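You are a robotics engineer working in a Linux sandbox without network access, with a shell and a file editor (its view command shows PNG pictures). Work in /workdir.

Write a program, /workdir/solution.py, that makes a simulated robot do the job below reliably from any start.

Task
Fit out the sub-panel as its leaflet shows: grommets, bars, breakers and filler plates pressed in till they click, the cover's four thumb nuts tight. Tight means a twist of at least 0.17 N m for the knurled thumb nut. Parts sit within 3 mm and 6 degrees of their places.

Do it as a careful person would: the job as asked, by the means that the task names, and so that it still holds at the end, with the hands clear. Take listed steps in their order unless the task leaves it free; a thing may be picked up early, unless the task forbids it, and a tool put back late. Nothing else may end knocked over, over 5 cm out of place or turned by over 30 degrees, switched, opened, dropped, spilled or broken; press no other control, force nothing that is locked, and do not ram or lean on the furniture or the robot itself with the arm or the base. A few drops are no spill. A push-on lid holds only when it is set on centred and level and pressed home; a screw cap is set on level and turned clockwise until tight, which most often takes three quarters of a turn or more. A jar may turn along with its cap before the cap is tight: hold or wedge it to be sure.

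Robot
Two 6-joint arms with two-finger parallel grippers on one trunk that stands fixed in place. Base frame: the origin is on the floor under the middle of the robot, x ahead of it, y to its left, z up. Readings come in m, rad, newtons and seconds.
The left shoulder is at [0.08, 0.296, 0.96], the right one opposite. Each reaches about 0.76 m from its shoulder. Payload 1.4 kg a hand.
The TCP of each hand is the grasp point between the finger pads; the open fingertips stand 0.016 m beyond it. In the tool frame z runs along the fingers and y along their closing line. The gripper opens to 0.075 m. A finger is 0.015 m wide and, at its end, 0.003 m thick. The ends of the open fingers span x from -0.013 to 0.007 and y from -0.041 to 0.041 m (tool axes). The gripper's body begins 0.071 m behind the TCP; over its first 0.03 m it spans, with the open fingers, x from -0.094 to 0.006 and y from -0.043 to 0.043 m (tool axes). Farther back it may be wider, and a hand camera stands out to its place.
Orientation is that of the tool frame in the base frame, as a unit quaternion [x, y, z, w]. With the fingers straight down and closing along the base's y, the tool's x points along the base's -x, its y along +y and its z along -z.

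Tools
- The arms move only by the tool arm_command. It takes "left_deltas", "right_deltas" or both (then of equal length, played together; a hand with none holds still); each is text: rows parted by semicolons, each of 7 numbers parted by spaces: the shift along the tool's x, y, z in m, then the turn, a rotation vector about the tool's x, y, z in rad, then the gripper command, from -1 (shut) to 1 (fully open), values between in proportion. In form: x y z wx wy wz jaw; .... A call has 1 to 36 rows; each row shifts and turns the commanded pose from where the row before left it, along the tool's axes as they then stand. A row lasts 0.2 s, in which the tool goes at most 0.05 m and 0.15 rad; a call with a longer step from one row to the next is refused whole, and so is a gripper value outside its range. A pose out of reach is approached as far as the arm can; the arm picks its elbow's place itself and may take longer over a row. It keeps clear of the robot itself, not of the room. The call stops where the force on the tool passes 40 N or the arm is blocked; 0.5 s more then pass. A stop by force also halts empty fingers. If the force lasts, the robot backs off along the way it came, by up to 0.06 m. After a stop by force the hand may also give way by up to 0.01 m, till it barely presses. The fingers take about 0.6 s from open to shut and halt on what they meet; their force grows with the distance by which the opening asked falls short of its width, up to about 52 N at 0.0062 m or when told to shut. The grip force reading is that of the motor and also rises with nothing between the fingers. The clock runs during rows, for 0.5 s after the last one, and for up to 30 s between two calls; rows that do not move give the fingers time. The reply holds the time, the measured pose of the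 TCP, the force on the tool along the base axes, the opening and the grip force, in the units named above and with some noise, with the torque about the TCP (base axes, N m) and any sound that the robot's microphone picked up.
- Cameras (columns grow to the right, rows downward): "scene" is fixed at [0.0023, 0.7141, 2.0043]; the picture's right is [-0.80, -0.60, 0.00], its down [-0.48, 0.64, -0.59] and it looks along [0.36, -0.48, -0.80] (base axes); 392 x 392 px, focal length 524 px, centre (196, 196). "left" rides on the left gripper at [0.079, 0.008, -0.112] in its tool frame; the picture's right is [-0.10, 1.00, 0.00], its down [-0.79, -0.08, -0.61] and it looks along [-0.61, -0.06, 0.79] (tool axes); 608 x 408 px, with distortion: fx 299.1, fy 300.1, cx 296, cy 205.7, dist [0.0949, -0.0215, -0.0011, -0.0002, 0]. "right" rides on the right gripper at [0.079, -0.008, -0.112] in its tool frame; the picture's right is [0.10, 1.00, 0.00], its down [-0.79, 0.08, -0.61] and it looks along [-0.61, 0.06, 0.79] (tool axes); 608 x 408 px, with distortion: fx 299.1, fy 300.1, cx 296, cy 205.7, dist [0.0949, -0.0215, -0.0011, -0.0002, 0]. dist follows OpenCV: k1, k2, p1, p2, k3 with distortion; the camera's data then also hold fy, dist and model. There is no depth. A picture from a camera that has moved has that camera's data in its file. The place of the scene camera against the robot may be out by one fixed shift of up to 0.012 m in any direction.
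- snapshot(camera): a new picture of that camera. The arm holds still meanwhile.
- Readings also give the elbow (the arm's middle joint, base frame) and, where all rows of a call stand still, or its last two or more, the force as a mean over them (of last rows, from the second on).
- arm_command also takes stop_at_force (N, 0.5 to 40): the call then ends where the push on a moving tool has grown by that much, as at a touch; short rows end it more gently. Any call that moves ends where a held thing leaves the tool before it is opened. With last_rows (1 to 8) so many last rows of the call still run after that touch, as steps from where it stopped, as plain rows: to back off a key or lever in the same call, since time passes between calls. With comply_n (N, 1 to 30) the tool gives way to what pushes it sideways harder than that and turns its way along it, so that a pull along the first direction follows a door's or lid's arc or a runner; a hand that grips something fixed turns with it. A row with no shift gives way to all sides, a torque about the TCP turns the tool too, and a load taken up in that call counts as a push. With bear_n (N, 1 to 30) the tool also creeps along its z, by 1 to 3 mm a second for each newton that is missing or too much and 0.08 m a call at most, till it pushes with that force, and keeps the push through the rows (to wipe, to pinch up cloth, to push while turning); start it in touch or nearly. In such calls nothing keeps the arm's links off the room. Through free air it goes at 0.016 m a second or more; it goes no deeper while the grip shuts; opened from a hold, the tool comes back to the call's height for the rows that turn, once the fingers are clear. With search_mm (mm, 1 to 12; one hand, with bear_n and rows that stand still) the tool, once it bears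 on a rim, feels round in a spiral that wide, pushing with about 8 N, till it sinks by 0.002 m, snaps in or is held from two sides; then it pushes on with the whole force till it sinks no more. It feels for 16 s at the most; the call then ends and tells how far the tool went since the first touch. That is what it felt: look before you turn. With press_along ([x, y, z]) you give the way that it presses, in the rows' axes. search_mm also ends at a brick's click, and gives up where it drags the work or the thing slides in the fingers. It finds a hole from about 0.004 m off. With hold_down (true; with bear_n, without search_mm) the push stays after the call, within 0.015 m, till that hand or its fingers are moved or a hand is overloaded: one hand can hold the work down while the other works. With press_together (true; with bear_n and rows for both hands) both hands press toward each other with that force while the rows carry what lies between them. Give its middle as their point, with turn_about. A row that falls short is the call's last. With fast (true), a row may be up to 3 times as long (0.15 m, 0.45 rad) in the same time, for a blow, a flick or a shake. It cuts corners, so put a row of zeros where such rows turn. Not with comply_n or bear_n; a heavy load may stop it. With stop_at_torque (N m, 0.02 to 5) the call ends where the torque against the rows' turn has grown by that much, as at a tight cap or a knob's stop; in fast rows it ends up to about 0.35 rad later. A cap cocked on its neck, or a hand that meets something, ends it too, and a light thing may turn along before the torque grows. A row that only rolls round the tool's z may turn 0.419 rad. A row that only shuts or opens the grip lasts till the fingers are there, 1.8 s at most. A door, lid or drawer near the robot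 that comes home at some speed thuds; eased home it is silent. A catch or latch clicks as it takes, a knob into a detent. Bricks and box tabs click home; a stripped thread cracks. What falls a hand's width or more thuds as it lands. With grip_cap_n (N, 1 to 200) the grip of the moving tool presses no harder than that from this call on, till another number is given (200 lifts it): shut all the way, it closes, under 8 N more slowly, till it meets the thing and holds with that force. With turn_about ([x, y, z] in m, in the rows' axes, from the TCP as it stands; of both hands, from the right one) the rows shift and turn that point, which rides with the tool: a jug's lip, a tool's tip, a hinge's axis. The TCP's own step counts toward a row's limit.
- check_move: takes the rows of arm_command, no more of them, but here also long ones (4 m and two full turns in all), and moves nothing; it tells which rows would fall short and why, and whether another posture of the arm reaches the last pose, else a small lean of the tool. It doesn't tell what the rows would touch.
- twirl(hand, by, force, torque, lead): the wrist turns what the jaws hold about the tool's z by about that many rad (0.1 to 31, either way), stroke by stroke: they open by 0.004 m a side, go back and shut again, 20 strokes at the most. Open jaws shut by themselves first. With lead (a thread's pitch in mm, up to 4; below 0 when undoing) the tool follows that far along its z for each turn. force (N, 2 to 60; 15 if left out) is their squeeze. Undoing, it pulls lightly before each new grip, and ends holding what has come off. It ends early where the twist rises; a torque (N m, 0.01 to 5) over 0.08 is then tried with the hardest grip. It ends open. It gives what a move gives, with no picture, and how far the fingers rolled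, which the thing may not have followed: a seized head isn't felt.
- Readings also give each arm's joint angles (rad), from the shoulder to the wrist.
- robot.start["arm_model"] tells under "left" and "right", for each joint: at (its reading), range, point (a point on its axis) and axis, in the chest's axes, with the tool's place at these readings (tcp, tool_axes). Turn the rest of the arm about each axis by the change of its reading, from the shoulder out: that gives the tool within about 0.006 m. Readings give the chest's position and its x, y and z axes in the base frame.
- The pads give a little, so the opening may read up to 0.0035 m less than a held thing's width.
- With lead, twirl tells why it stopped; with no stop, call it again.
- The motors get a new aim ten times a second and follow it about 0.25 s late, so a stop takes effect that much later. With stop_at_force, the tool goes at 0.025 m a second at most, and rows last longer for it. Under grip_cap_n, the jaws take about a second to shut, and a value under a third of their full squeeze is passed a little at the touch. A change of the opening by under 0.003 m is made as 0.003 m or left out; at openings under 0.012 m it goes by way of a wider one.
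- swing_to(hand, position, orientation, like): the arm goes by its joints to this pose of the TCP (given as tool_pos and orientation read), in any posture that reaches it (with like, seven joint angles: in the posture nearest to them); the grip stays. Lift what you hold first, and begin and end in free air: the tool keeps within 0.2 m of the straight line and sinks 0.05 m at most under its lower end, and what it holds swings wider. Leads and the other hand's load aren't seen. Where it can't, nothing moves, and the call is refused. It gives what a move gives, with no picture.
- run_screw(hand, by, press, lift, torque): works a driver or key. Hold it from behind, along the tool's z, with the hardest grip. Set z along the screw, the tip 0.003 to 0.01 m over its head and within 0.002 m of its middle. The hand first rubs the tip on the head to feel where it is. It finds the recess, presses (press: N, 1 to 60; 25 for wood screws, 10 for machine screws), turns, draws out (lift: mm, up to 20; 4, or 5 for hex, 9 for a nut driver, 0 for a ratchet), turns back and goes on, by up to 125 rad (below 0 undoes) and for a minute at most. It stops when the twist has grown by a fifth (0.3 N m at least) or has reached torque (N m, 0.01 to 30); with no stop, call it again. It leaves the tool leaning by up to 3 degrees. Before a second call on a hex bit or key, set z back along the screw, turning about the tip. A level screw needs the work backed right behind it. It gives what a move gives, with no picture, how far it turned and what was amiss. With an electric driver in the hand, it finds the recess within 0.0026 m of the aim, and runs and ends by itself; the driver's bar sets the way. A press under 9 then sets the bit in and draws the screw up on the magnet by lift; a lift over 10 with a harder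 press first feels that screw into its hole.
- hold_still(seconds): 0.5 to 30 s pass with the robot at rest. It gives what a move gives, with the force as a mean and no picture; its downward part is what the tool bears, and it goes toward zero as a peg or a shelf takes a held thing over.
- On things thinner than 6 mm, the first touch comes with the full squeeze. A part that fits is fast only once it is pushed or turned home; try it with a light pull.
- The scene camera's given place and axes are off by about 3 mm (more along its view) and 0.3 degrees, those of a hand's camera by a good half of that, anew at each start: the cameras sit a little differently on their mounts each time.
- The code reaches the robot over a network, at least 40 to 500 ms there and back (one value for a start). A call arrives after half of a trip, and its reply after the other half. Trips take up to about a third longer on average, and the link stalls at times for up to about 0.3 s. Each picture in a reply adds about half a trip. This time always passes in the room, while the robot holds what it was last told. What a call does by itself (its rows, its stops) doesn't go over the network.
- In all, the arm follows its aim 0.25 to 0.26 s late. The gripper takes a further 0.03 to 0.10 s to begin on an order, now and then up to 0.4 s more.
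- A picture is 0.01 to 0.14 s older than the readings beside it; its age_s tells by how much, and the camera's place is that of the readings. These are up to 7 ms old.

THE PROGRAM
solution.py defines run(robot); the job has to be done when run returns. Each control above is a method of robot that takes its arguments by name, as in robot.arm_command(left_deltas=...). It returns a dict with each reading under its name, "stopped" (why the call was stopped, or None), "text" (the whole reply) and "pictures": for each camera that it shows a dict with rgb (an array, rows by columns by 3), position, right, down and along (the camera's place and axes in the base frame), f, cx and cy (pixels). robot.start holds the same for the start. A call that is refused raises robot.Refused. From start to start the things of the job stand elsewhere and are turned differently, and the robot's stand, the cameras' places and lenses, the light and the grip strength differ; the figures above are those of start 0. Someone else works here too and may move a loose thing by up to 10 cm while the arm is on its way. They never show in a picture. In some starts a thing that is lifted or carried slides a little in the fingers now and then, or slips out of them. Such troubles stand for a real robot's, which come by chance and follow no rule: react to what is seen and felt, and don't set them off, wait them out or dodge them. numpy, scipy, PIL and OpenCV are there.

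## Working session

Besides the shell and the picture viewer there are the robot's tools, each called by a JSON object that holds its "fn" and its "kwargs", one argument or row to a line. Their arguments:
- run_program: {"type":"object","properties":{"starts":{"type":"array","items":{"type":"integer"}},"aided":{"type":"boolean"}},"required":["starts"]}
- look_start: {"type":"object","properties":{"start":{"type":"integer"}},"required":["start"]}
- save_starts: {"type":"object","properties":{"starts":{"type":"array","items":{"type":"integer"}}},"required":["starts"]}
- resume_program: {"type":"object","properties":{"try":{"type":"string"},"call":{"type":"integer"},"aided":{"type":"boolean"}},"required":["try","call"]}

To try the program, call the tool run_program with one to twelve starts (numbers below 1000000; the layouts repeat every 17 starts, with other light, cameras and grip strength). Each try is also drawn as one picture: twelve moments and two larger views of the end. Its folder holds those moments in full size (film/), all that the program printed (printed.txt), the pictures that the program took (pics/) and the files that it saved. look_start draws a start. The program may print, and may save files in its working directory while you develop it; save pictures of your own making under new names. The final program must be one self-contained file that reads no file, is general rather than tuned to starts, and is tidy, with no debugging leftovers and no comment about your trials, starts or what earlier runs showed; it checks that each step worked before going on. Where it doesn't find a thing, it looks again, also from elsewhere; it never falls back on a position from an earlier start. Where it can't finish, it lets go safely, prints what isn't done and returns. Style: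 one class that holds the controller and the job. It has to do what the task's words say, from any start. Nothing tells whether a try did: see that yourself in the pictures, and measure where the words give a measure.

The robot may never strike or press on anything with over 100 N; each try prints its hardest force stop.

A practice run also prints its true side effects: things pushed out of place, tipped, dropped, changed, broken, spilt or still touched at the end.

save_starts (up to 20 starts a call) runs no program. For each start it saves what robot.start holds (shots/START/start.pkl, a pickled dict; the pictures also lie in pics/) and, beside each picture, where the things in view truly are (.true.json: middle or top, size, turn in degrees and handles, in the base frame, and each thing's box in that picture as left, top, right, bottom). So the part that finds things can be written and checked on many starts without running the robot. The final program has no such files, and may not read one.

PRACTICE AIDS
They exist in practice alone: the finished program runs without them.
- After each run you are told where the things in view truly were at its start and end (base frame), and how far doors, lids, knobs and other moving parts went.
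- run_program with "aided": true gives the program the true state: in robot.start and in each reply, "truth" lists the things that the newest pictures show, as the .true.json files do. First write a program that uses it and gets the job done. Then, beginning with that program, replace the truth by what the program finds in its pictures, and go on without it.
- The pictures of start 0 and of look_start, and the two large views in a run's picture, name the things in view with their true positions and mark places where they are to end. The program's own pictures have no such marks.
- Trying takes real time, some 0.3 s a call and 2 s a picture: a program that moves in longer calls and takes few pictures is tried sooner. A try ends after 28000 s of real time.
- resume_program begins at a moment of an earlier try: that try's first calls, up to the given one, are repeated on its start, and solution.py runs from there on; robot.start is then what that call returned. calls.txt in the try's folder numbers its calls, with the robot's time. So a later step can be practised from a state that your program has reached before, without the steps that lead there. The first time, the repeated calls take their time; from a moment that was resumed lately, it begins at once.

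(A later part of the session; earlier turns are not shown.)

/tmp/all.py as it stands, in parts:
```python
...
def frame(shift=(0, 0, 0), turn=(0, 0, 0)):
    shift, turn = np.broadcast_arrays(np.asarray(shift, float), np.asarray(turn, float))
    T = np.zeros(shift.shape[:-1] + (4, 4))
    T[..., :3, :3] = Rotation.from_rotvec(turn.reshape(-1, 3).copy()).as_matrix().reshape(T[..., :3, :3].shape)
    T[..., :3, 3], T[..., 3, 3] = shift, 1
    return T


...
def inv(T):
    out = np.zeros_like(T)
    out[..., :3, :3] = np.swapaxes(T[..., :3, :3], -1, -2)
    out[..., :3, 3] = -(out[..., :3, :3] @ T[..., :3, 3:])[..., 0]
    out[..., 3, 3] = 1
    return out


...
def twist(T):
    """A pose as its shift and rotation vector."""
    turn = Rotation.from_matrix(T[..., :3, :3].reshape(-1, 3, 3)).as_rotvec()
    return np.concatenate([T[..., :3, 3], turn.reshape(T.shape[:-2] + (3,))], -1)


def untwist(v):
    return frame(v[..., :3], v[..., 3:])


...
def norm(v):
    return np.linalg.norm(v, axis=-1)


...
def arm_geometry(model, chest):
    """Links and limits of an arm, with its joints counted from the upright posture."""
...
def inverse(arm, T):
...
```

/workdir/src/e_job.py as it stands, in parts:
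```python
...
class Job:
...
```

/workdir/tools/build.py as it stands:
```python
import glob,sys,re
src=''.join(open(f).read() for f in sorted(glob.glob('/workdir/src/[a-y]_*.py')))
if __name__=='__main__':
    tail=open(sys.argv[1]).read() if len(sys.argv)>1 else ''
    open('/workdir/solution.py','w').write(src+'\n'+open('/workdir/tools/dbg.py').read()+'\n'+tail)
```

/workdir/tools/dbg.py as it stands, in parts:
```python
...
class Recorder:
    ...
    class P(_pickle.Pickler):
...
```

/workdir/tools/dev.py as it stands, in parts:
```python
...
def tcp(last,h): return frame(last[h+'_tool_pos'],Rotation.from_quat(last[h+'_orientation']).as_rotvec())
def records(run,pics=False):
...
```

```bash
cd /workdir/tools; export OMP_NUM_THREADS=1 OPENBLAS_NUM_THREADS=1; cat > /tmp/z.py <<'E'
import sys,re; sys.path.insert(0,'/workdir/tools')
from dev import *
for run in sorted(os.listdir('/workdir/runs')):
    if not os.path.exists(f'/workdir/runs/{run}/rec.pkl'): continue
    R=records(run); 
    if 'arm_model' not in R[0][2]: continue
    J=Job.__new__(Job); arm={h:arm_geometry(R[0][2]['arm_model'][h],np.array([0,0,0.96])) for h in('left','right')}
    aim={h:tcp(R[0][2],h) for h in arm}; prev=R[0][2]; best={}; unknown=set()
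    for n,(name,k,r) in enumerate(R[1:],1):
        if name=='swing_to': aim[k['hand']]=frame(k['position'],Rotation.from_quat(k['orientation']).as_rotvec()); unknown.discard(k['hand'])
        if name=='arm_command':
            for h in arm:
                if h+'_deltas' not in k: continue
                rows=np.array([[float(x) for x in row.split()] for row in k[h+'_deltas'].split(';')]); A=[aim[h]]
                for row in rows: A.append(A[-1]@untwist(row[:6]))
                aim[h]=A[-1]; P=tcp(prev,h)
                def lag(a,P): return '%3.0f mm %3.0f mrad'%(norm(a[:3,3]-P[:3,3])*1e3,norm(twist(inv(P)@a)[3:])*1e3)+' dq '+str(((inverse(arm[h],a)-inverse(arm[h],P))*1e3).round().astype(int))
                if r['stopped'] and 'blocked' in r['stopped']:
                    i=int(re.search(r'row (\d+)',r['stopped']).group(1))
                    print(run,n,h,'BLOCK row',i,'of',len(rows),k.get('bear_n',''),'unk'*(h in unknown),'| before',lag(A[0],P)[:16],'| prev row',lag(A[i-1],P)[:16],'| at',lag(A[i],P),prev[h+'_force'],'dt %.1f'%(r['time']-prev['time']))
                elif not r['stopped'] and h not in unknown and 'bear_n' not in k:
                    d=norm(aim[h][:3,3]-tcp(r,h)[:3,3])
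                    if d>best.get('d',0.108): best=dict(d=d,s=f"{run} {n} {h} ok {lag(aim[h],tcp(r,h))} {r[h+'_force']}")
                if 'bear_n' in k: unknown.add(h)
                if r['stopped']: aim[h]=tcp(r,h); unknown.discard(h)
        if 'left_tool_pos' in r: prev=r
    if best: print('   ',best['s'])
E
python3 /tmp/z.py | tr -s ' '
```

```text
 013_start0 62 right ok 148 mm 507 mrad dq [ -4 113 69 324 -17 -9] [-0.4, 1.2, 22.5]
015_start8 63 left BLOCK row 1 of 1 | before 4 mm 50 mrad | prev row 4 mm 50 mrad | at 4 mm 50 mrad dq [ 0 5 -22 56 2 11] [0.1, -0.1, 0.6] dt 3.8
015_start8 89 left BLOCK row 8 of 36 | before 0 mm 0 mrad | prev row 75 mm 21 mrad | at 87 mm 25 mrad dq [ -26 180 72 -241 -10 -28] [-17.9, 0.6, 10.9] dt 2.2
015_start8 90 left BLOCK row 9 of 36 | before 0 mm 0 mrad | prev row 87 mm 25 mrad | at 99 mm 28 mrad dq [ -29 206 82 -275 -12 -32] [-4.0, 0.5, 1.2] dt 2.5
015_start8 91 left BLOCK row 10 of 36 | before 0 mm 0 mrad | prev row 98 mm 28 mrad | at 110 mm 32 mrad dq [ -34 230 93 -306 -13 -38] [-2.6, 2.4, 2.6] dt 2.7
015_start8 92 left BLOCK row 9 of 36 | before 0 mm 0 mrad | prev row 87 mm 25 mrad | at 99 mm 29 mrad dq [ -30 205 83 -273 -12 -34] [1.4, 2.0, 3.4] dt 2.5
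015_start8 93 left BLOCK row 9 of 36 | before 0 mm 0 mrad | prev row 87 mm 25 mrad | at 99 mm 29 mrad dq [ -30 207 82 -275 -12 -32] [0.5, -1.2, 2.0] dt 2.6
015_start8 94 left BLOCK row 9 of 36 | before 0 mm 0 mrad | prev row 87 mm 26 mrad | at 99 mm 29 mrad dq [ -30 205 83 -275 -12 -32] [2.1, 1.1, 0.4] dt 2.5
015_start8 95 left BLOCK row 9 of 36 | before 0 mm 0 mrad | prev row 87 mm 25 mrad | at 98 mm 29 mrad dq [ -30 204 82 -271 -12 -34] [0.1, 0.3, 2.0] dt 2.4
015_start8 96 left BLOCK row 9 of 36 | before 0 mm 0 mrad | prev row 87 mm 25 mrad | at 98 mm 29 mrad dq [ -29 204 82 -273 -12 -32] [0.0, 0.7, 1.0] dt 2.5
015_start8 97 left BLOCK row 9 of 36 | before 0 mm 0 mrad | prev row 87 mm 25 mrad | at 99 mm 29 mrad dq [ -29 204 82 -273 -12 -31] [0.3, 0.1, 1.7] dt 2.5
015_start8 98 left BLOCK row 9 of 36 | before 0 mm 0 mrad | prev row 87 mm 25 mrad | at 99 mm 29 mrad dq [ -30 204 82 -272 -12 -33] [0.6, 0.3, 0.7] dt 2.5
015_start8 99 left BLOCK row 8 of 36 | before 0 mm 0 mrad | prev row 75 mm 22 mrad | at 87 mm 26 mrad dq [ -26 179 72 -238 -10 -29] [0.8, 0.7, 1.9] dt 2.4
015_start8 102 left BLOCK row 9 of 36 | before 6 mm 45 mrad | prev row 86 mm 37 mrad | at 98 mm 37 mrad dq [ -28 208 76 -231 -24 -31] [1.1, -0.2, 1.8] dt 2.6
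015_start8 103 left BLOCK row 4 of 36 | before 0 mm 0 mrad | prev row 84 mm 25 mrad | at 123 mm 37 mrad dq [ -37 257 103 -344 -15 -39] [0.5, -0.2, 1.9] dt 2.8
015_start8 105 left BLOCK row 9 of 36 | before 0 mm 0 mrad | prev row 87 mm 26 mrad | at 99 mm 29 mrad dq [ -30 204 81 -271 -12 -33] [0.7, 2.8, 3.6] dt 3.2
015_start8 106 left BLOCK row 8 of 36 | before 0 mm 0 mrad | prev row 74 mm 22 mrad | at 86 mm 25 mrad dq [ -26 178 71 -235 -10 -30] [0.6, 0.3, 0.7] dt 2.3
015_start8 107 left BLOCK row 9 of 36 | before 0 mm 0 mrad | prev row 87 mm 26 mrad | at 99 mm 29 mrad dq [ -30 204 81 -271 -12 -33] [0.5, -0.5, 1.2] dt 2.5
015_start8 108 left BLOCK row 9 of 36 | before 0 mm 0 mrad | prev row 87 mm 26 mrad | at 98 mm 29 mrad dq [ -30 203 82 -270 -12 -34] [0.3, -1.5, -0.1] dt 2.5
015_start8 109 left BLOCK row 8 of 36 | before 0 mm 0 mrad | prev row 75 mm 22 mrad | at 87 mm 26 mrad dq [ -26 179 71 -238 -10 -28] [0.4, 0.0, 1.4] dt 2.4
015_start8 110 left BLOCK row 9 of 36 | before 0 mm 0 mrad | prev row 87 mm 25 mrad | at 98 mm 29 mrad dq [ -30 204 81 -270 -12 -33] [0.5, -0.3, 0.5] dt 2.5
015_start8 111 left BLOCK row 9 of 36 | before 0 mm 0 mrad | prev row 87 mm 26 mrad | at 99 mm 29 mrad dq [ -30 204 82 -271 -12 -34] [1.0, 0.5, 2.8] dt 2.6
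015_start8 112 left BLOCK row 9 of 36 | before 0 mm 0 mrad | prev row 87 mm 26 mrad | at 99 mm 29 mrad dq [ -30 204 81 -271 -12 -33] [0.2, 0.5, 1.0] dt 2.5
015_start8 113 left BLOCK row 8 of 36 | before 0 mm 0 mrad | prev row 75 mm 22 mrad | at 87 mm 26 mrad dq [ -26 179 71 -239 -10 -28] [0.3, -0.2, 2.1] dt 2.4
015_start8 114 left BLOCK row 9 of 36 | before 0 mm 0 mrad | prev row 86 mm 25 mrad | at 98 mm 29 mrad dq [ -29 203 81 -272 -12 -31] [0.4, 0.3, 0.4] dt 2.6
015_start8 115 left BLOCK row 9 of 36 | before 0 mm 0 mrad | prev row 87 mm 25 mrad | at 99 mm 29 mrad dq [ -29 203 82 -272 -12 -32] [1.4, -0.3, 2.0] dt 2.6
015_start8 116 left BLOCK row 9 of 36 | before 0 mm 0 mrad | prev row 87 mm 26 mrad | at 99 mm 29 mrad dq [ -29 202 81 -270 -12 -32] [0.2, 0.3, 0.1] dt 2.5
015_start8 117 left BLOCK row 9 of 36 | before 0 mm 0 mrad | prev row 87 mm 26 mrad | at 99 mm 30 mrad dq [ -29 203 81 -269 -12 -33] [1.5, 0.1, 1.3] dt 2.6
015_start8 118 left BLOCK row 9 of 36 | before 0 mm 0 mrad | prev row 87 mm 26 mrad | at 98 mm 29 mrad dq [ -29 202 80 -268 -12 -33] [-0.1, -0.2, 1.3] dt 2.5
015_start8 120 left BLOCK row 1 of 1 | before 4 mm 38 mrad | prev row 4 mm 38 mrad | at 4 mm 38 mrad dq [ -1 10 -7 26 -21 2] [0.7, 1.9, 1.2] dt 3.4
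015_start8 122 left BLOCK row 5 of 36 | before 0 mm 0 mrad | prev row 122 mm 39 mrad | at 160 mm 52 mrad dq [ -49 333 132 -441 -19 -55] [-1.5, -0.3, 2.1] dt 3.0
015_start8 124 left BLOCK row 10 of 36 | before 0 mm 0 mrad | prev row 99 mm 32 mrad | at 111 mm 35 mrad dq [ -33 226 91 -300 -13 -38] [0.0, -0.3, 0.5] dt 3.2
015_start8 125 left BLOCK row 10 of 36 | before 0 mm 0 mrad | prev row 99 mm 31 mrad | at 111 mm 35 mrad dq [ -33 226 91 -299 -13 -38] [0.4, 0.9, 1.4] dt 2.7
015_start8 126 left BLOCK row 9 of 36 | before 0 mm 0 mrad | prev row 87 mm 28 mrad | at 99 mm 32 mrad dq [ -29 201 81 -268 -12 -33] [0.1, -0.1, 0.8] dt 2.5
015_start8 127 left BLOCK row 9 of 36 | before 0 mm 0 mrad | prev row 87 mm 28 mrad | at 99 mm 32 mrad dq [ -29 202 80 -268 -12 -33] [2.2, 2.1, 2.9] dt 2.4
015_start8 128 left BLOCK row 10 of 36 | before 0 mm 0 mrad | prev row 99 mm 32 mrad | at 111 mm 36 mrad dq [ -33 228 90 -301 -13 -37] [0.1, -0.1, 1.8] dt 2.7
015_start8 129 left BLOCK row 10 of 36 | before 0 mm 0 mrad | prev row 99 mm 32 mrad | at 111 mm 36 mrad dq [ -34 227 92 -300 -13 -40] [-0.1, 0.1, 2.4] dt 2.7
015_start8 130 left BLOCK row 9 of 36 | before 0 mm 0 mrad | prev row 87 mm 28 mrad | at 99 mm 32 mrad dq [ -29 203 81 -271 -12 -32] [1.6, -0.2, 0.0] dt 2.5
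015_start8 131 left BLOCK row 10 of 36 | before 0 mm 0 mrad | prev row 98 mm 32 mrad | at 110 mm 36 mrad dq [ -33 226 91 -301 -13 -36] [2.3, 1.3, 1.7] dt 2.7
015_start8 132 left BLOCK row 9 of 36 | before 0 mm 0 mrad | prev row 87 mm 28 mrad | at 99 mm 32 mrad dq [ -30 203 81 -270 -12 -33] [0.8, 1.1, 1.4] dt 2.5
015_start8 133 left BLOCK row 10 of 36 | before 0 mm 0 mrad | prev row 99 mm 32 mrad | at 111 mm 36 mrad dq [ -33 228 91 -304 -13 -35] [-0.5, 1.9, 1.8] dt 2.7
015_start8 134 left BLOCK row 9 of 36 | before 0 mm 0 mrad | prev row 86 mm 28 mrad | at 98 mm 32 mrad dq [ -29 201 81 -268 -12 -33] [0.6, 0.6, 2.1] dt 2.6
015_start8 135 left BLOCK row 10 of 36 | before 0 mm 0 mrad | prev row 99 mm 32 mrad | at 111 mm 36 mrad dq [ -33 227 90 -298 -13 -39] [0.4, -0.1, 1.6] dt 2.6
015_start8 136 left BLOCK row 9 of 36 | before 0 mm 0 mrad | prev row 87 mm 29 mrad | at 99 mm 33 mrad dq [ -29 201 82 -270 -12 -31] [1.0, 1.6, 2.9] dt 2.6
015_start8 137 left BLOCK row 10 of 36 | before 0 mm 0 mrad | prev row 99 mm 32 mrad | at 110 mm 36 mrad dq [ -32 225 91 -303 -13 -34] [0.1, 0.9, 1.6] dt 2.6
015_start8 140 left BLOCK row 9 of 36 | before 6 mm 55 mrad | prev row 87 mm 44 mrad | at 99 mm 44 mrad dq [ -29 204 74 -211 -11 -32] [-5.6, -1.9, 2.7] dt 2.6
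015_start8 141 left BLOCK row 4 of 36 | before 0 mm 0 mrad | prev row 84 mm 28 mrad | at 123 mm 41 mrad dq [ -37 251 102 -336 -15 -40] [0.2, 2.7, 1.8] dt 2.8
015_start8 152 left BLOCK row 4 of 36 | before 3 mm 44 mrad | prev row 83 mm 39 mrad | at 122 mm 43 mrad dq [ -36 249 108 -331 -16 -8] [-0.1, 0.8, 0.9] dt 2.7
015_start8 173 right BLOCK row 5 of 5 | before 127 mm 370 mrad | prev row 157 mm 455 mrad | at 161 mm 465 mrad dq [ -4 171 83 199 -107 0] [-0.1, 0.3, 19.7] dt 2.4
015_start8 174 right BLOCK row 16 of 16 | before 0 mm 0 mrad | prev row 191 mm 575 mrad | at 195 mm 589 mrad dq [ -5 199 101 272 -152 5] [-1.3, -0.9, 1.9] dt 4.3
015_start8 175 right BLOCK row 17 of 18 | before 0 mm 0 mrad | prev row 210 mm 645 mrad | at 220 mm 681 mrad dq [ -8 236 98 326 -178 6] [-1.8, -1.5, 2.9] dt 4.1
015_start8 185 left BLOCK row 5 of 36 | before 4 mm 38 mrad | prev row 124 mm 39 mrad | at 163 mm 48 mrad dq [ -51 337 133 -416 -18 -50] [-1.8, -1.5, 0.8] dt 2.9
015_start8 187 left BLOCK row 9 of 36 | before 0 mm 0 mrad | prev row 87 mm 28 mrad | at 99 mm 32 mrad dq [ -29 201 80 -266 -12 -33] [-0.2, 1.5, 1.6] dt 3.0
015_start8 188 left BLOCK row 10 of 36 | before 0 mm 0 mrad | prev row 99 mm 32 mrad | at 111 mm 36 mrad dq [ -33 226 91 -301 -13 -36] [0.3, 0.5, 0.6] dt 2.7
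015_start8 189 left BLOCK row 9 of 36 | before 0 mm 0 mrad | prev row 87 mm 29 mrad | at 99 mm 33 mrad dq [ -29 201 80 -268 -12 -32] [0.8, 0.5, 2.0] dt 2.6
015_start8 190 left BLOCK row 8 of 36 | before 0 mm 0 mrad | prev row 75 mm 24 mrad | at 87 mm 28 mrad dq [ -26 175 70 -232 -10 -29] [0.0, 1.2, 1.8] dt 2.3
015_start8 191 left BLOCK row 8 of 36 | before 0 mm 0 mrad | prev row 75 mm 24 mrad | at 87 mm 28 mrad dq [ -26 175 70 -233 -10 -28] [0.6, 0.9, 1.4] dt 2.3
015_start8 192 left BLOCK row 8 of 36 | before 0 mm 0 mrad | prev row 75 mm 24 mrad | at 87 mm 28 mrad dq [ -26 175 70 -233 -10 -29] [-0.1, -0.7, 0.6] dt 2.4
015_start8 193 left BLOCK row 8 of 36 | before 0 mm 0 mrad | prev row 75 mm 24 mrad | at 87 mm 28 mrad dq [ -26 176 70 -231 -10 -30] [-0.2, -0.5, 0.1] dt 2.3
015_start8 194 left BLOCK row 10 of 36 | before 0 mm 0 mrad | prev row 99 mm 32 mrad | at 111 mm 36 mrad dq [ -33 225 90 -298 -13 -36] [0.7, -1.3, 0.4] dt 2.8
015_start8 195 left BLOCK row 9 of 36 | before 0 mm 0 mrad | prev row 87 mm 28 mrad | at 99 mm 32 mrad dq [ -29 199 80 -263 -12 -34] [2.8, 0.2, 1.0] dt 2.6
015_start8 196 left BLOCK row 10 of 36 | before 0 mm 0 mrad | prev row 99 mm 32 mrad | at 111 mm 36 mrad dq [ -33 226 90 -302 -13 -35] [-0.2, 0.6, 1.4] dt 2.7
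015_start8 197 left BLOCK row 9 of 36 | before 0 mm 0 mrad | prev row 87 mm 28 mrad | at 99 mm 32 mrad dq [ -29 200 80 -267 -12 -31] [0.3, 1.2, 1.5] dt 2.5
015_start8 198 left BLOCK row 10 of 36 | before 0 mm 0 mrad | prev row 99 mm 32 mrad | at 111 mm 36 mrad dq [ -33 224 88 -296 -13 -37] [-1.0, 0.4, 1.4] dt 2.7
015_start8 199 left BLOCK row 9 of 36 | before 0 mm 0 mrad | prev row 87 mm 28 mrad | at 99 mm 32 mrad dq [ -29 199 79 -264 -12 -33] [-0.4, 0.6, 1.6] dt 2.6
015_start8 200 left BLOCK row 10 of 36 | before 0 mm 0 mrad | prev row 99 mm 32 mrad | at 111 mm 36 mrad dq [ -33 224 89 -297 -13 -37] [0.0, 0.7, 2.5] dt 2.7
015_start8 203 left BLOCK row 9 of 36 | before 5 mm 48 mrad | prev row 85 mm 37 mrad | at 97 mm 37 mrad dq [ -28 197 76 -218 -8 -28] [-2.7, -1.5, 2.1] dt 2.5
015_start8 204 left BLOCK row 5 of 36 | before 0 mm 0 mrad | prev row 124 mm 41 mrad | at 163 mm 55 mrad dq [ -48 334 132 -444 -20 -52] [0.1, 0.2, 1.5] dt 2.9
015_start8 206 left BLOCK row 10 of 36 | before 0 mm 0 mrad | prev row 99 mm 32 mrad | at 111 mm 36 mrad dq [ -32 222 89 -294 -13 -37] [1.0, 3.1, 2.5] dt 3.2
015_start8 207 left BLOCK row 6 of 36 | before 0 mm 0 mrad | prev row 50 mm 16 mrad | at 63 mm 20 mrad dq [ -18 125 50 -166 -7 -20] [0.8, -0.3, 1.3] dt 2.0
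015_start8 208 left BLOCK row 9 of 36 | before 0 mm 0 mrad | prev row 87 mm 28 mrad | at 99 mm 32 mrad dq [ -29 199 78 -264 -12 -32] [-0.5, -2.0, -0.8] dt 2.5
015_start8 209 left BLOCK row 10 of 36 | before 0 mm 0 mrad | prev row 99 mm 32 mrad | at 111 mm 36 mrad dq [ -33 223 90 -296 -13 -37] [-0.2, 1.2, 0.6] dt 2.8
015_start8 210 left BLOCK row 8 of 36 | before 0 mm 0 mrad | prev row 75 mm 24 mrad | at 87 mm 28 mrad dq [ -25 174 70 -234 -10 -26] [0.3, 0.3, 2.4] dt 2.4
015_start8 211 left BLOCK row 5 of 36 | before 0 mm 0 mrad | prev row 38 mm 12 mrad | at 51 mm 16 mrad dq [ -14 100 40 -135 -6 -15] [1.3, 2.5, 1.2] dt 1.8
015_start8 212 left BLOCK row 11 of 36 | before 0 mm 0 mrad | prev row 111 mm 36 mrad | at 122 mm 40 mrad dq [ -36 247 100 -333 -15 -37] [0.4, -1.0, -0.3] dt 2.8
015_start8 213 left BLOCK row 10 of 36 | before 0 mm 0 mrad | prev row 99 mm 32 mrad | at 111 mm 36 mrad dq [ -33 224 89 -297 -13 -36] [0.3, 1.2, 0.8] dt 2.8
015_start8 214 left BLOCK row 10 of 36 | before 0 mm 0 mrad | prev row 99 mm 33 mrad | at 111 mm 37 mrad dq [ -32 223 89 -297 -13 -35] [-0.1, 0.9, -0.1] dt 2.7
015_start8 215 left BLOCK row 10 of 36 | before 0 mm 0 mrad | prev row 99 mm 33 mrad | at 111 mm 37 mrad dq [ -32 223 90 -299 -13 -35] [-0.7, 0.3, -0.4] dt 2.6
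015_start8 216 left BLOCK row 10 of 36 | before 0 mm 0 mrad | prev row 99 mm 32 mrad | at 111 mm 36 mrad dq [ -32 222 90 -297 -13 -34] [0.4, 0.0, 2.2] dt 2.7
015_start8 217 left BLOCK row 10 of 36 | before 0 mm 0 mrad | prev row 99 mm 32 mrad | at 111 mm 36 mrad dq [ -32 223 89 -297 -13 -35] [0.3, 1.1, 1.3] dt 2.7
015_start8 218 left BLOCK row 10 of 36 | before 0 mm 0 mrad | prev row 99 mm 32 mrad | at 111 mm 37 mrad dq [ -32 222 89 -299 -13 -33] [3.1, 2.0, 1.6] dt 2.7
015_start8 219 left BLOCK row 10 of 36 | before 0 mm 0 mrad | prev row 99 mm 32 mrad | at 111 mm 36 mrad dq [ -32 223 89 -300 -13 -33] [0.5, 1.7, 2.1] dt 2.6
015_start8 222 left BLOCK row 7 of 36 | before 3 mm 26 mrad | prev row 60 mm 24 mrad | at 72 mm 26 mrad dq [ -21 145 58 -191 -8 -1] [-0.8, 2.8, 2.5] dt 2.1
015_start8 223 left BLOCK row 5 of 36 | before 0 mm 0 mrad | prev row 125 mm 41 mrad | at 163 mm 54 mrad dq [ -49 333 132 -441 -20 -55] [0.8, -0.3, 0.4] dt 2.9
015_start8 225 left BLOCK row 10 of 36 | before 0 mm 0 mrad | prev row 99 mm 32 mrad | at 111 mm 36 mrad dq [ -32 221 88 -292 -13 -38] [0.7, 1.3, 1.6] dt 3.3
015_start8 226 left BLOCK row 10 of 36 | before 0 mm 0 mrad | prev row 99 mm 32 mrad | at 111 mm 36 mrad dq [ -33 222 87 -291 -13 -38] [1.8, 0.8, -0.5] dt 2.8
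015_start8 227 left BLOCK row 11 of 36 | before 0 mm 0 mrad | prev row 111 mm 36 mrad | at 123 mm 40 mrad dq [ -36 247 97 -326 -15 -40] [0.6, 1.7, 2.0] dt 2.8
015_start8 228 left BLOCK row 10 of 36 | before 0 mm 0 mrad | prev row 99 mm 32 mrad | at 111 mm 36 mrad dq [ -32 220 88 -293 -13 -36] [0.9, 1.2, 2.1] dt 2.8
015_start8 229 left BLOCK row 9 of 36 | before 0 mm 0 mrad | prev row 87 mm 28 mrad | at 99 mm 32 mrad dq [ -29 196 80 -262 -12 -32] [0.4, 1.7, 2.1] dt 2.6
015_start8 230 left BLOCK row 10 of 36 | before 0 mm 0 mrad | prev row 99 mm 31 mrad | at 111 mm 35 mrad dq [ -32 220 88 -295 -13 -33] [0.2, 1.2, 1.7] dt 2.7
015_start8 231 left BLOCK row 10 of 36 | before 0 mm 0 mrad | prev row 99 mm 31 mrad | at 111 mm 35 mrad dq [ -32 220 88 -293 -13 -35] [1.0, 0.9, 1.0] dt 2.7
015_start8 232 left BLOCK row 10 of 36 | before 0 mm 0 mrad | prev row 99 mm 31 mrad | at 111 mm 35 mrad dq [ -32 219 89 -294 -13 -34] [1.5, 0.0, 0.3] dt 2.6
015_start8 233 left BLOCK row 10 of 36 | before 0 mm 0 mrad | prev row 99 mm 30 mrad | at 111 mm 34 mrad dq [ -32 218 88 -291 -13 -35] [0.4, -1.0, -1.7] dt 2.7
015_start8 234 left BLOCK row 10 of 36 | before 0 mm 0 mrad | prev row 99 mm 30 mrad | at 111 mm 34 mrad dq [ -31 218 87 -291 -13 -34] [0.7, 0.6, 1.3] dt 2.7
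015_start8 235 left BLOCK row 10 of 36 | before 0 mm 0 mrad | prev row 99 mm 31 mrad | at 111 mm 34 mrad dq [ -32 218 86 -288 -13 -35] [0.5, 1.7, 2.0] dt 2.8
015_start8 236 left BLOCK row 11 of 36 | before 0 mm 0 mrad | prev row 111 mm 34 mrad | at 122 mm 38 mrad dq [ -35 239 98 -322 -14 -38] [1.9, 2.7, 1.9] dt 2.9
< truncated lines 97-111 >
...2 mrad | at 123 mm 36 mrad dq [ -33 226 89 -299 -13 -37] [0.2, 1.7, 1.6] dt 3.0
015_start8 255 left BLOCK row 11 of 36 | before 0 mm 0 mrad | prev row 110 mm 32 mrad | at 122 mm 36 mrad dq [ -32 224 89 -299 -13 -35] [0.2, 2.4, 2.1] dt 2.9
015_start8 256 left BLOCK row 11 of 36 | before 0 mm 0 mrad | prev row 111 mm 32 mrad | at 123 mm 36 mrad dq [ -32 223 92 -301 -13 -35] [1.3, 1.3, 2.0] dt 3.0
015_start8 257 left BLOCK row 11 of 36 | before 0 mm 0 mrad | prev row 111 mm 32 mrad | at 123 mm 36 mrad dq [ -32 223 88 -295 -13 -36] [1.1, 1.0, 1.7] dt 3.0
015_start8 259 left BLOCK row 1 of 1 | before 5 mm 52 mrad | prev row 5 mm 52 mrad | at 5 mm 52 mrad dq [ 0 -10 15 12 1 35] [-0.3, -1.7, 1.4] dt 2.2
015_start8 260 left BLOCK row 12 of 36 | before 0 mm 0 mrad | prev row 123 mm 36 mrad | at 134 mm 40 mrad dq [ -35 240 98 -320 -14 -41] [-21.8, -9.6, 8.1] dt 3.2
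015_start8 261 left BLOCK row 5 of 36 | before 0 mm 0 mrad | prev row 124 mm 37 mrad | at 163 mm 49 mrad dq [ -43 292 120 -392 -17 -47] [0.3, -2.3, 0.2] dt 3.1
015_start8 263 left BLOCK row 12 of 36 | before 0 mm 0 mrad | prev row 122 mm 36 mrad | at 134 mm 40 mrad dq [ -35 241 96 -321 -14 -37] [0.4, 2.0, 1.7] dt 3.6
015_start8 264 left BLOCK row 11 of 36 | before 0 mm 0 mrad | prev row 111 mm 33 mrad | at 123 mm 36 mrad dq [ -32 218 86 -287 -13 -37] [0.3, 2.3, 1.6] dt 3.0
015_start8 265 left BLOCK row 12 of 36 | before 0 mm 0 mrad | prev row 122 mm 35 mrad | at 134 mm 39 mrad dq [ -35 237 94 -313 -14 -39] [0.6, 1.3, 2.0] dt 3.1
015_start8 266 left BLOCK row 12 of 36 | before 0 mm 0 mrad | prev row 122 mm 35 mrad | at 134 mm 38 mrad dq [ -34 232 96 -313 -14 -37] [-0.2, 3.2, 1.1] dt 3.1
015_start8 267 left BLOCK row 12 of 36 | before 0 mm 0 mrad | prev row 122 mm 35 mrad | at 134 mm 38 mrad dq [ -33 231 95 -312 -14 -36] [0.2, 2.6, 1.7] dt 3.1
015_start8 268 left BLOCK row 12 of 36 | before 0 mm 0 mrad | prev row 122 mm 35 mrad | at 134 mm 38 mrad dq [ -33 229 92 -305 -14 -37] [0.0, 1.8, 1.3] dt 3.1
015_start8 269 left BLOCK row 12 of 36 | before 0 mm 0 mrad | prev row 122 mm 35 mrad | at 134 mm 38 mrad dq [ -33 226 95 -305 -14 -36] [0.6, 1.8, 2.1] dt 3.3
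015_start8 272 left BLOCK row 2 of 36 | before 410 mm 100 mrad | prev row 421 mm 104 mrad | at 432 mm 108 mrad dq [ -103 692 430 -1046 -33 -107] [-16.7, 1.3, 18.2] dt 1.2
015_start8 273 left BLOCK row 13 of 36 | before 0 mm 0 mrad | prev row 134 mm 39 mrad | at 146 mm 42 mrad dq [ -35 234 114 -332 -14 -38] [-8.0, -2.2, 4.2] dt 3.5
015_start8 275 left BLOCK row 3 of 36 | before 408 mm 113 mrad | prev row 429 mm 121 mrad | at 440 mm 125 mrad dq [ -108 686 482 -1119 -41 -98] [-11.4, 0.0, 16.4] dt 1.3
015_start8 276 left BLOCK row 13 of 36 | before 0 mm 0 mrad | prev row 134 mm 39 mrad | at 146 mm 43 mrad dq [ -35 248 89 -322 -15 -37] [0.0, 2.2, 1.1] dt 3.4
015_start8 278 left BLOCK row 2 of 36 | before 407 mm 120 mrad | prev row 418 mm 124 mrad | at 429 mm 127 mrad dq [ -106 674 448 -1072 -29 -128] [-21.8, -2.2, 22.5] dt 1.1
015_start8 279 left BLOCK row 14 of 36 | before 0 mm 0 mrad | prev row 146 mm 43 mrad | at 158 mm 46 mrad dq [ -38 257 115 -355 -16 -41] [-11.5, -9.6, 6.5] dt 3.4
015_start8 281 left BLOCK row 1 of 1 | before 7 mm 57 mrad | prev row 7 mm 57 mrad | at 7 mm 57 mrad dq [ -2 24 -37 34 -49 9] [-5.7, -0.2, 4.5] dt 1.1
015_start8 282 left BLOCK row 13 of 36 | before 0 mm 0 mrad | prev row 134 mm 40 mrad | at 146 mm 43 mrad dq [ -35 246 88 -317 -14 -38] [-21.6, -10.3, 7.8] dt 3.3
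015_start8 283 left BLOCK row 5 of 36 | before 0 mm 0 mrad | prev row 124 mm 37 mrad | at 164 mm 49 mrad dq [ -40 264 128 -372 -16 -45] [-21.8, -12.4, 11.2] dt 3.1
015_start8 285 left BLOCK row 13 of 36 | before 0 mm 0 mrad | prev row 134 mm 39 mrad | at 146 mm 43 mrad dq [ -36 247 91 -320 -14 -40] [9.5, 6.1, -4.3] dt 3.8
015_start8 286 left BLOCK row 12 of 36 | before 0 mm 0 mrad | prev row 122 mm 36 mrad | at 134 mm 40 mrad dq [ -32 226 81 -292 -13 -36] [-0.6, 1.8, 1.8] dt 3.1
015_start8 287 left BLOCK row 14 of 36 | before 0 mm 0 mrad | prev row 146 mm 43 mrad | at 158 mm 47 mrad dq [ -38 298 29 -310 -16 -41] [-7.5, -0.2, 7.8] dt 3.5
015_start8 288 left BLOCK row 12 of 36 | before 0 mm 0 mrad | prev row 122 mm 37 mrad | at 134 mm 40 mrad dq [ -32 227 79 -291 -13 -35] [-0.2, 0.1, 2.0] dt 3.1
015_start8 289 left BLOCK row 4 of 36 | before 0 mm 0 mrad | prev row 25 mm 8 mrad | at 38 mm 11 mrad dq [ -9 65 18 -80 -4 -9] [-0.8, -0.7, 0.4] dt 1.6
015_start8 290 left BLOCK row 10 of 36 | before 0 mm 0 mrad | prev row 98 mm 29 mrad | at 110 mm 33 mrad dq [ -27 182 72 -241 -11 -31] [0.5, -1.5, -0.5] dt 2.7
015_start8 291 left BLOCK row 10 of 36 | before 0 mm 0 mrad | prev row 98 mm 29 mrad | at 110 mm 33 mrad dq [ -26 180 79 -247 -11 -28] [-1.1, 1.1, 2.3] dt 2.8
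015_start8 293 left BLOCK row 3 of 36 | before 403 mm 115 mrad | prev row 425 mm 123 mrad | at 436 mm 127 mrad dq [ -105 713 405 -1068 -46 -95] [-14.9, 1.2, 24.9] dt 1.2
015_start8 294 left BLOCK row 11 of 36 | before 0 mm 0 mrad | prev row 110 mm 32 mrad | at 122 mm 36 mrad dq [ -29 199 88 -273 -12 -33] [-21.7, -13.9, 7.7] dt 3.0
015_start8 295 left BLOCK row 13 of 36 | before 0 mm 0 mrad | prev row 134 mm 40 mrad | at 146 mm 43 mrad dq [ -36 244 95 -322 -14 -40] [0.1, 2.4, 2.2] dt 3.3
015_start8 296 left BLOCK row 12 of 36 | before 0 mm 0 mrad | prev row 122 mm 36 mrad | at 134 mm 40 mrad dq [ -32 265 0 -248 -13 -37] [-9.5, -8.1, 7.4] dt 3.1
015_start8 297 left BLOCK row 4 of 36 | before 0 mm 0 mrad | prev row 25 mm 8 mrad | at 38 mm 11 mrad dq [ -9 58 32 -86 -4 -10] [1.4, -0.4, 1.6] dt 1.5
015_start8 298 left BLOCK row 13 of 36 | before 0 mm 0 mrad | prev row 134 mm 40 mrad | at 146 mm 43 mrad dq [ -35 251 79 -313 -14 -39] [1.4, -2.1, -0.7] dt 3.4
015_start8 299 left BLOCK row 14 of 36 | before 0 mm 0 mrad | prev row 146 mm 44 mrad | at 158 mm 47 mrad dq [ -38 263 103 -349 -16 -42] [5.7, -0.9, -0.8] dt 3.9
015_start8 302 left BLOCK row 7 of 36 | before 13 mm 33 mrad | prev row 74 mm 32 mrad | at 86 mm 33 mrad dq [ -19 138 44 -187 20 -24] [-1.6, 1.9, 3.5] dt 2.0
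015_start8 304 left BLOCK row 3 of 36 | before 890 mm 431 mrad | prev row 884 mm 461 mrad | at 878 mm 476 mrad dq [ 2759 -1032 1325 -1290 3021 2809] [-10.4, 0.4, 16.8] dt 1.2
015_start8 306 left BLOCK row 8 of 36 | before 0 mm 0 mrad | prev row 74 mm 23 mrad | at 86 mm 27 mrad dq [ -21 145 56 -190 -8 -25] [-8.3, -7.1, -0.9] dt 3.0
015_start8 309 left BLOCK row 2 of 36 | before 408 mm 136 mrad | prev row 419 mm 140 mrad | at 429 mm 144 mrad dq [ -110 773 318 -1069 -45 -94] [-13.9, -4.5, -0.8] dt 1.1
015_start8 310 left BLOCK row 5 of 36 | before 0 mm 0 mrad | prev row 38 mm 12 mrad | at 50 mm 15 mrad dq [ -12 83 34 -111 -5 -14] [-18.8, -3.1, 2.0] dt 2.1
015_start8 311 left BLOCK row 3 of 36 | before 0 mm 0 mrad | prev row 13 mm 4 mrad | at 26 mm 8 mrad dq [ -6 42 19 -58 -2 -7] [-23.2, -4.7, 3.7] dt 1.3
015_start8 312 left BLOCK row 8 of 36 | before 0 mm 0 mrad | prev row 74 mm 23 mrad | at 86 mm 27 mrad dq [ -21 147 54 -190 -8 -25] [-15.7, -5.7, -0.4] dt 2.3
015_start8 313 left BLOCK row 7 of 36 | before 0 mm 0 mrad | prev row 62 mm 19 mrad | at 74 mm 23 mrad dq [ -18 125 49 -167 -7 -19] [-22.6, -8.8, -1.2] dt 2.2
015_start8 315 left BLOCK row 11 of 36 | before 0 mm 0 mrad | prev row 110 mm 34 mrad | at 122 mm 38 mrad dq [ -30 205 85 -275 -12 -34] [-23.0, -8.0, 0.1] dt 6.5
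015_start8 317 left BLOCK row 5 of 36 | before 0 mm 0 mrad | prev row 38 mm 12 mrad | at 50 mm 15 mrad dq [ -12 84 34 -113 -5 -13] [-35.2, -9.6, 0.7] dt 1.6
015_start8 319 left BLOCK row 8 of 36 | before 0 mm 0 mrad | prev row 74 mm 23 mrad | at 86 mm 27 mrad dq [ -21 144 60 -191 -8 -26] [-22.0, -5.5, 2.1] dt 2.3
015_start8 320 left BLOCK row 2 of 36 | before 0 mm 0 mrad | prev row 4 mm 1 mrad | at 13 mm 4 mrad dq [ -3 22 9 -30 -1 -4] [-24.2, -8.2, 0.5] dt 4.5
015_start8 321 left BLOCK row 1 of 1 | before 0 mm 0 mrad | prev row 0 mm 0 mrad | at 0 mm 0 mrad dq [0 0 0 0 0 0] [-25.9, -4.6, 0.8] dt 1.1
015_start8 322 left BLOCK row 1 of 1 | before 0 mm 0 mrad | prev row 0 mm 0 mrad | at 0 mm 0 mrad dq [0 0 0 0 0 0] [-1.4, -3.9, -1.0] dt 1.2
015_start8 323 left BLOCK row 2 of 36 | before 0 mm 0 mrad | prev row 4 mm 1 mrad | at 13 mm 4 mrad dq [ -3 22 9 -30 -1 -4] [-23.0, -7.2, 6.0] dt 4.2
015_start8 324 left BLOCK row 3 of 36 | before 0 mm 0 mrad | prev row 44 mm 13 mrad | at 85 mm 26 mrad dq [ -21 145 55 -188 -8 -25] [-34.6, -8.0, 7.4] dt 4.9
015_start8 326 left BLOCK row 5 of 36 | before 0 mm 0 mrad | prev row 38 mm 11 mrad | at 50 mm 15 mrad dq [ -12 84 35 -114 -5 -13] [-28.3, -3.8, 1.2] dt 5.2
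015_start8 327 left BLOCK row 3 of 36 | before 0 mm 0 mrad | prev row 13 mm 4 mrad | at 26 mm 8 mrad dq [ -6 43 18 -58 -3 -6] [-22.4, -5.1, 0.9] dt 2.3
015_start8 328 left BLOCK row 5 of 36 | before 0 mm 0 mrad | prev row 38 mm 11 mrad | at 50 mm 15 mrad dq [ -12 84 34 -113 -5 -13] [-17.4, -1.2, 0.1] dt 1.6
015_start8 329 left BLOCK row 1 of 36 | before 0 mm 0 mrad | prev row 0 mm 0 mrad | at 4 mm 1 mrad dq [-1 7 3 -9 0 -1] [-22.8, -7.2, 3.9] dt 1.0
015_start8 331 left BLOCK row 4 of 36 | before 0 mm 0 mrad | prev row 26 mm 8 mrad | at 38 mm 11 mrad dq [ -9 63 27 -86 -4 -10] [-32.5, -15.8, -2.6] dt 3.2
015_start8 334 left BLOCK row 1 of 36 | before 0 mm 0 mrad | prev row 0 mm 0 mrad | at 4 mm 1 mrad dq [-1 7 3 -9 0 -1] [-45.6, -18.1, -3.3] dt 4.8
015_start8 335 left BLOCK row 1 of 36 | before 0 mm 0 mrad | prev row 0 mm 0 mrad | at 4 mm 1 mrad dq [-1 7 3 -9 0 -1] [-43.0, -12.8, -1.0] dt 4.9
015_start8 336 left BLOCK row 1 of 36 | before 0 mm 0 mrad | prev row 0 mm 0 mrad | at 4 mm 1 mrad dq [-1 7 3 -9 0 -1] [-43.3, -12.5, 0.5] dt 4.9
015_start8 337 left BLOCK row 1 of 36 | before 0 mm 0 mrad | prev row 0 mm 0 mrad | at 4 mm 1 mrad dq [-1 7 3 -9 0 -1] [-42.6, -12.0, -0.1] dt 4.3
015_start8 338 left BLOCK row 1 of 36 | before 0 mm 0 mrad | prev row 0 mm 0 mrad | at 4 mm 1 mrad dq [-1 7 3 -9 0 -1] [-42.9, -12.7, -0.2] dt 4.9
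015_start8 339 left BLOCK row 1 of 36 | before 0 mm 0 mrad | prev row 0 mm 0 mrad | at 4 mm 1 mrad dq [-1 7 3 -9 0 -1] [-41.3, -13.1, 0.8] dt 4.8
015_start8 340 left BLOCK row 1 of 36 | before 0 mm 0 mrad | prev row 0 mm 0 mrad | at 4 mm 1 mrad dq [-1 7 3 -9 0 -1] [-40.7, -13.2, 0.7] dt 4.4
015_start8 341 left BLOCK row 1 of 1 | before 0 mm 0 mrad | prev row 0 mm 0 mrad | at 0 mm 0 mrad dq [0 0 0 0 0 0] [-41.0, -13.2, 1.0] dt 4.3
015_start8 342 left BLOCK row 1 of 1 | before 0 mm 0 mrad | prev row 0 mm 0 mrad | at 0 mm 0 mrad dq [0 0 0 0 0 0] [-20.2, -3.9, 1.8] dt 1.4
015_start8 353 left BLOCK row 4 of 36 | before 814 mm 445 mrad | prev row 811 mm 460 mrad | at 809 mm 465 mrad dq [ 2776 -733 1200 -1018 2945 2758] [-9.8, 1.5, -0.8] dt 1.4
015_start8 391 left BLOCK row 13 of 36 | before 0 mm 0 mrad | prev row 134 mm 111 mrad | at 146 mm 121 mrad dq [ 70 196 164 -376 63 11] [-1.5, 4.1, 2.5] dt 4.0
015_start8 392 left BLOCK row 11 of 36 | before 0 mm 0 mrad | prev row 110 mm 92 mrad | at 122 mm 102 mrad dq [ 59 162 141 -318 52 10] [-1.4, 3.4, 3.3] dt 2.9
015_start8 393 left BLOCK row 11 of 36 | before 0 mm 0 mrad | prev row 110 mm 93 mrad | at 122 mm 103 mrad dq [ 60 163 141 -320 53 10] [1.0, -0.1, -1.7] dt 3.0
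015_start8 394 left BLOCK row 5 of 36 | before 0 mm 0 mrad | prev row 38 mm 32 mrad | at 50 mm 42 mrad dq [ 24 67 57 -130 22 4] [0.1, 0.0, 4.4] dt 1.8
015_start8 429 left BLOCK row 4 of 36 | before 0 mm 0 mrad | prev row 26 mm 22 mrad | at 38 mm 32 mrad dq [ 19 53 45 -103 17 3] [-22.0, -11.9, -1.6] dt 4.2
015_start8 430 left BLOCK row 5 of 36 | before 0 mm 0 mrad | prev row 38 mm 32 mrad | at 50 mm 42 mrad dq [ 25 70 60 -136 23 4] [-21.8, -11.5, -1.9] dt 1.6
015_start8 432 left BLOCK row 8 of 36 | before 0 mm 0 mrad | prev row 74 mm 63 mrad | at 86 mm 73 mrad dq [ 44 122 103 -237 39 8] [-25.5, -9.7, 2.5] dt 4.8
015_start8 465 left BLOCK row 3 of 36 | before 0 mm 0 mrad | prev row 45 mm 37 mrad | at 85 mm 71 mrad dq [ 45 123 105 -240 40 8] [-22.9, -12.7, 2.8] dt 4.8
015_start8 467 left BLOCK row 8 of 36 | before 0 mm 0 mrad | prev row 75 mm 62 mrad | at 87 mm 73 mrad dq [ 46 126 108 -245 40 8] [-25.1, -10.7, 4.2] dt 5.6
015_start8 481 left BLOCK row 1 of 1 | before 0 mm 0 mrad | prev row 0 mm 0 mrad | at 0 mm 0 mrad dq [0 0 0 0 0 0] [-33.7, -8.3, 7.4] dt 1.0
015_start8 484 left BLOCK row 3 of 36 | before 0 mm 0 mrad | prev row 44 mm 37 mrad | at 84 mm 71 mrad dq [ 45 124 106 -241 40 8] [-18.6, -5.0, 0.9] dt 2.7
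015_start8 487 left BLOCK row 5 of 36 | before 0 mm 0 mrad | prev row 38 mm 32 mrad | at 50 mm 42 mrad dq [ 26 73 63 -143 24 4] [-18.9, -9.5, -0.9] dt 1.7
015_start8 491 left BLOCK row 7 of 36 | before 0 mm 0 mrad | prev row 63 mm 53 mrad | at 75 mm 63 mrad dq [ 40 111 94 -215 35 7] [-25.9, -12.8, 0.9] dt 5.0
015_start8 503 left BLOCK row 3 of 36 | before 0 mm 0 mrad | prev row 45 mm 37 mrad | at 85 mm 71 mrad dq [ 46 127 109 -248 41 9] [-17.4, -2.2, 5.5] dt 2.4
015_start8 506 left BLOCK row 7 of 36 | before 0 mm 0 mrad | prev row 63 mm 52 mrad | at 75 mm 63 mrad dq [ 41 112 96 -218 36 7] [-22.2, -11.0, 2.1] dt 5.0
015_start8 516 left BLOCK row 5 of 36 | before 0 mm 0 mrad | prev row 38 mm 32 mrad | at 51 mm 42 mrad dq [ 28 76 65 -148 24 5] [-31.6, -11.4, 7.3] dt 1.7
015_start8 519 left BLOCK row 1 of 1 | before 0 mm 0 mrad | prev row 0 mm 0 mrad | at 0 mm 0 mrad dq [0 0 0 0 0 0] [-32.9, -7.4, 8.0] dt 1.0
015_start8 560 left BLOCK row 3 of 36 | before 0 mm 0 mrad | prev row 45 mm 37 mrad | at 85 mm 71 mrad dq [ 49 136 116 -264 44 9] [-15.1, -2.7, 2.4] dt 1.7
 015_start8 303 left ok 890 mm 431 mrad dq [ 2791 -718 1282 -1601 3008 2789] [-10.4, 0.4, 16.8]
017_start8 59 left BLOCK row 5 of 5 | before 127 mm 364 mrad | prev row 156 mm 449 mrad | at 159 mm 458 mrad dq [ 2 165 99 191 52 3] [-2.1, 1.7, 18.5] dt 2.3
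 017_start8 58 left ok 127 mm 364 mrad dq [ 2 129 78 154 40 3] [-2.1, 1.7, 18.5]
019_start8 43 right BLOCK row 1 of 1 | before 126 mm 351 mrad | prev row 126 mm 351 mrad | at 139 mm 391 mrad dq [ 2 179 103 109 -12 2] [0.2, -0.2, 25.6] dt 2.1
 019_start8 41 right ok 126 mm 351 mrad dq [ 2 162 93 97 -11 2] [0.2, -0.2, 25.6]
 020_start8 60 left ok 109 mm 312 mrad dq [ 0 111 62 138 28 -2] [-0.8, -0.1, 17.6]
021_start10 354 right BLOCK row 5 of 5 | before 81 mm 265 mrad | prev row 108 mm 351 mrad | at 111 mm 361 mrad dq [ -1 96 62 193 -65 -9] [0.1, -0.7, 8.6] dt 2.1
022_start8 79 left BLOCK row 1 of 1 | before 136 mm 335 mrad | prev row 136 mm 335 mrad | at 176 mm 335 mrad dq [ 0 144 238 -47 1 -14] [4.1, -2.3, 23.3] dt 2.6
022_start8 96 left BLOCK row 1 of 1 | before 138 mm 344 mrad | prev row 138 mm 344 mrad | at 183 mm 344 mrad dq [ -2 153 249 -58 4 -11] [8.2, -7.4, 23.9] dt 1.5
 022_start8 59 left ok 139 mm 347 mrad dq [ 1 130 98 119 1 -12] [8.0, -6.4, 21.7]
023_start10 321 left BLOCK row 10 of 10 14 | before 106 mm 321 mrad | prev row 106 mm 321 mrad | at 106 mm 321 mrad dq [ -1 102 44 166 76 -1] [1.2, -2.0, 11.8] dt 3.1
023_start6 342 left BLOCK row 10 of 10 22 unk | before 104 mm 355 mrad | prev row 104 mm 355 mrad | at 104 mm 355 mrad dq [ 2 160 -46 231 91 -2] [1.6, -0.5, 19.2] dt 3.1
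```

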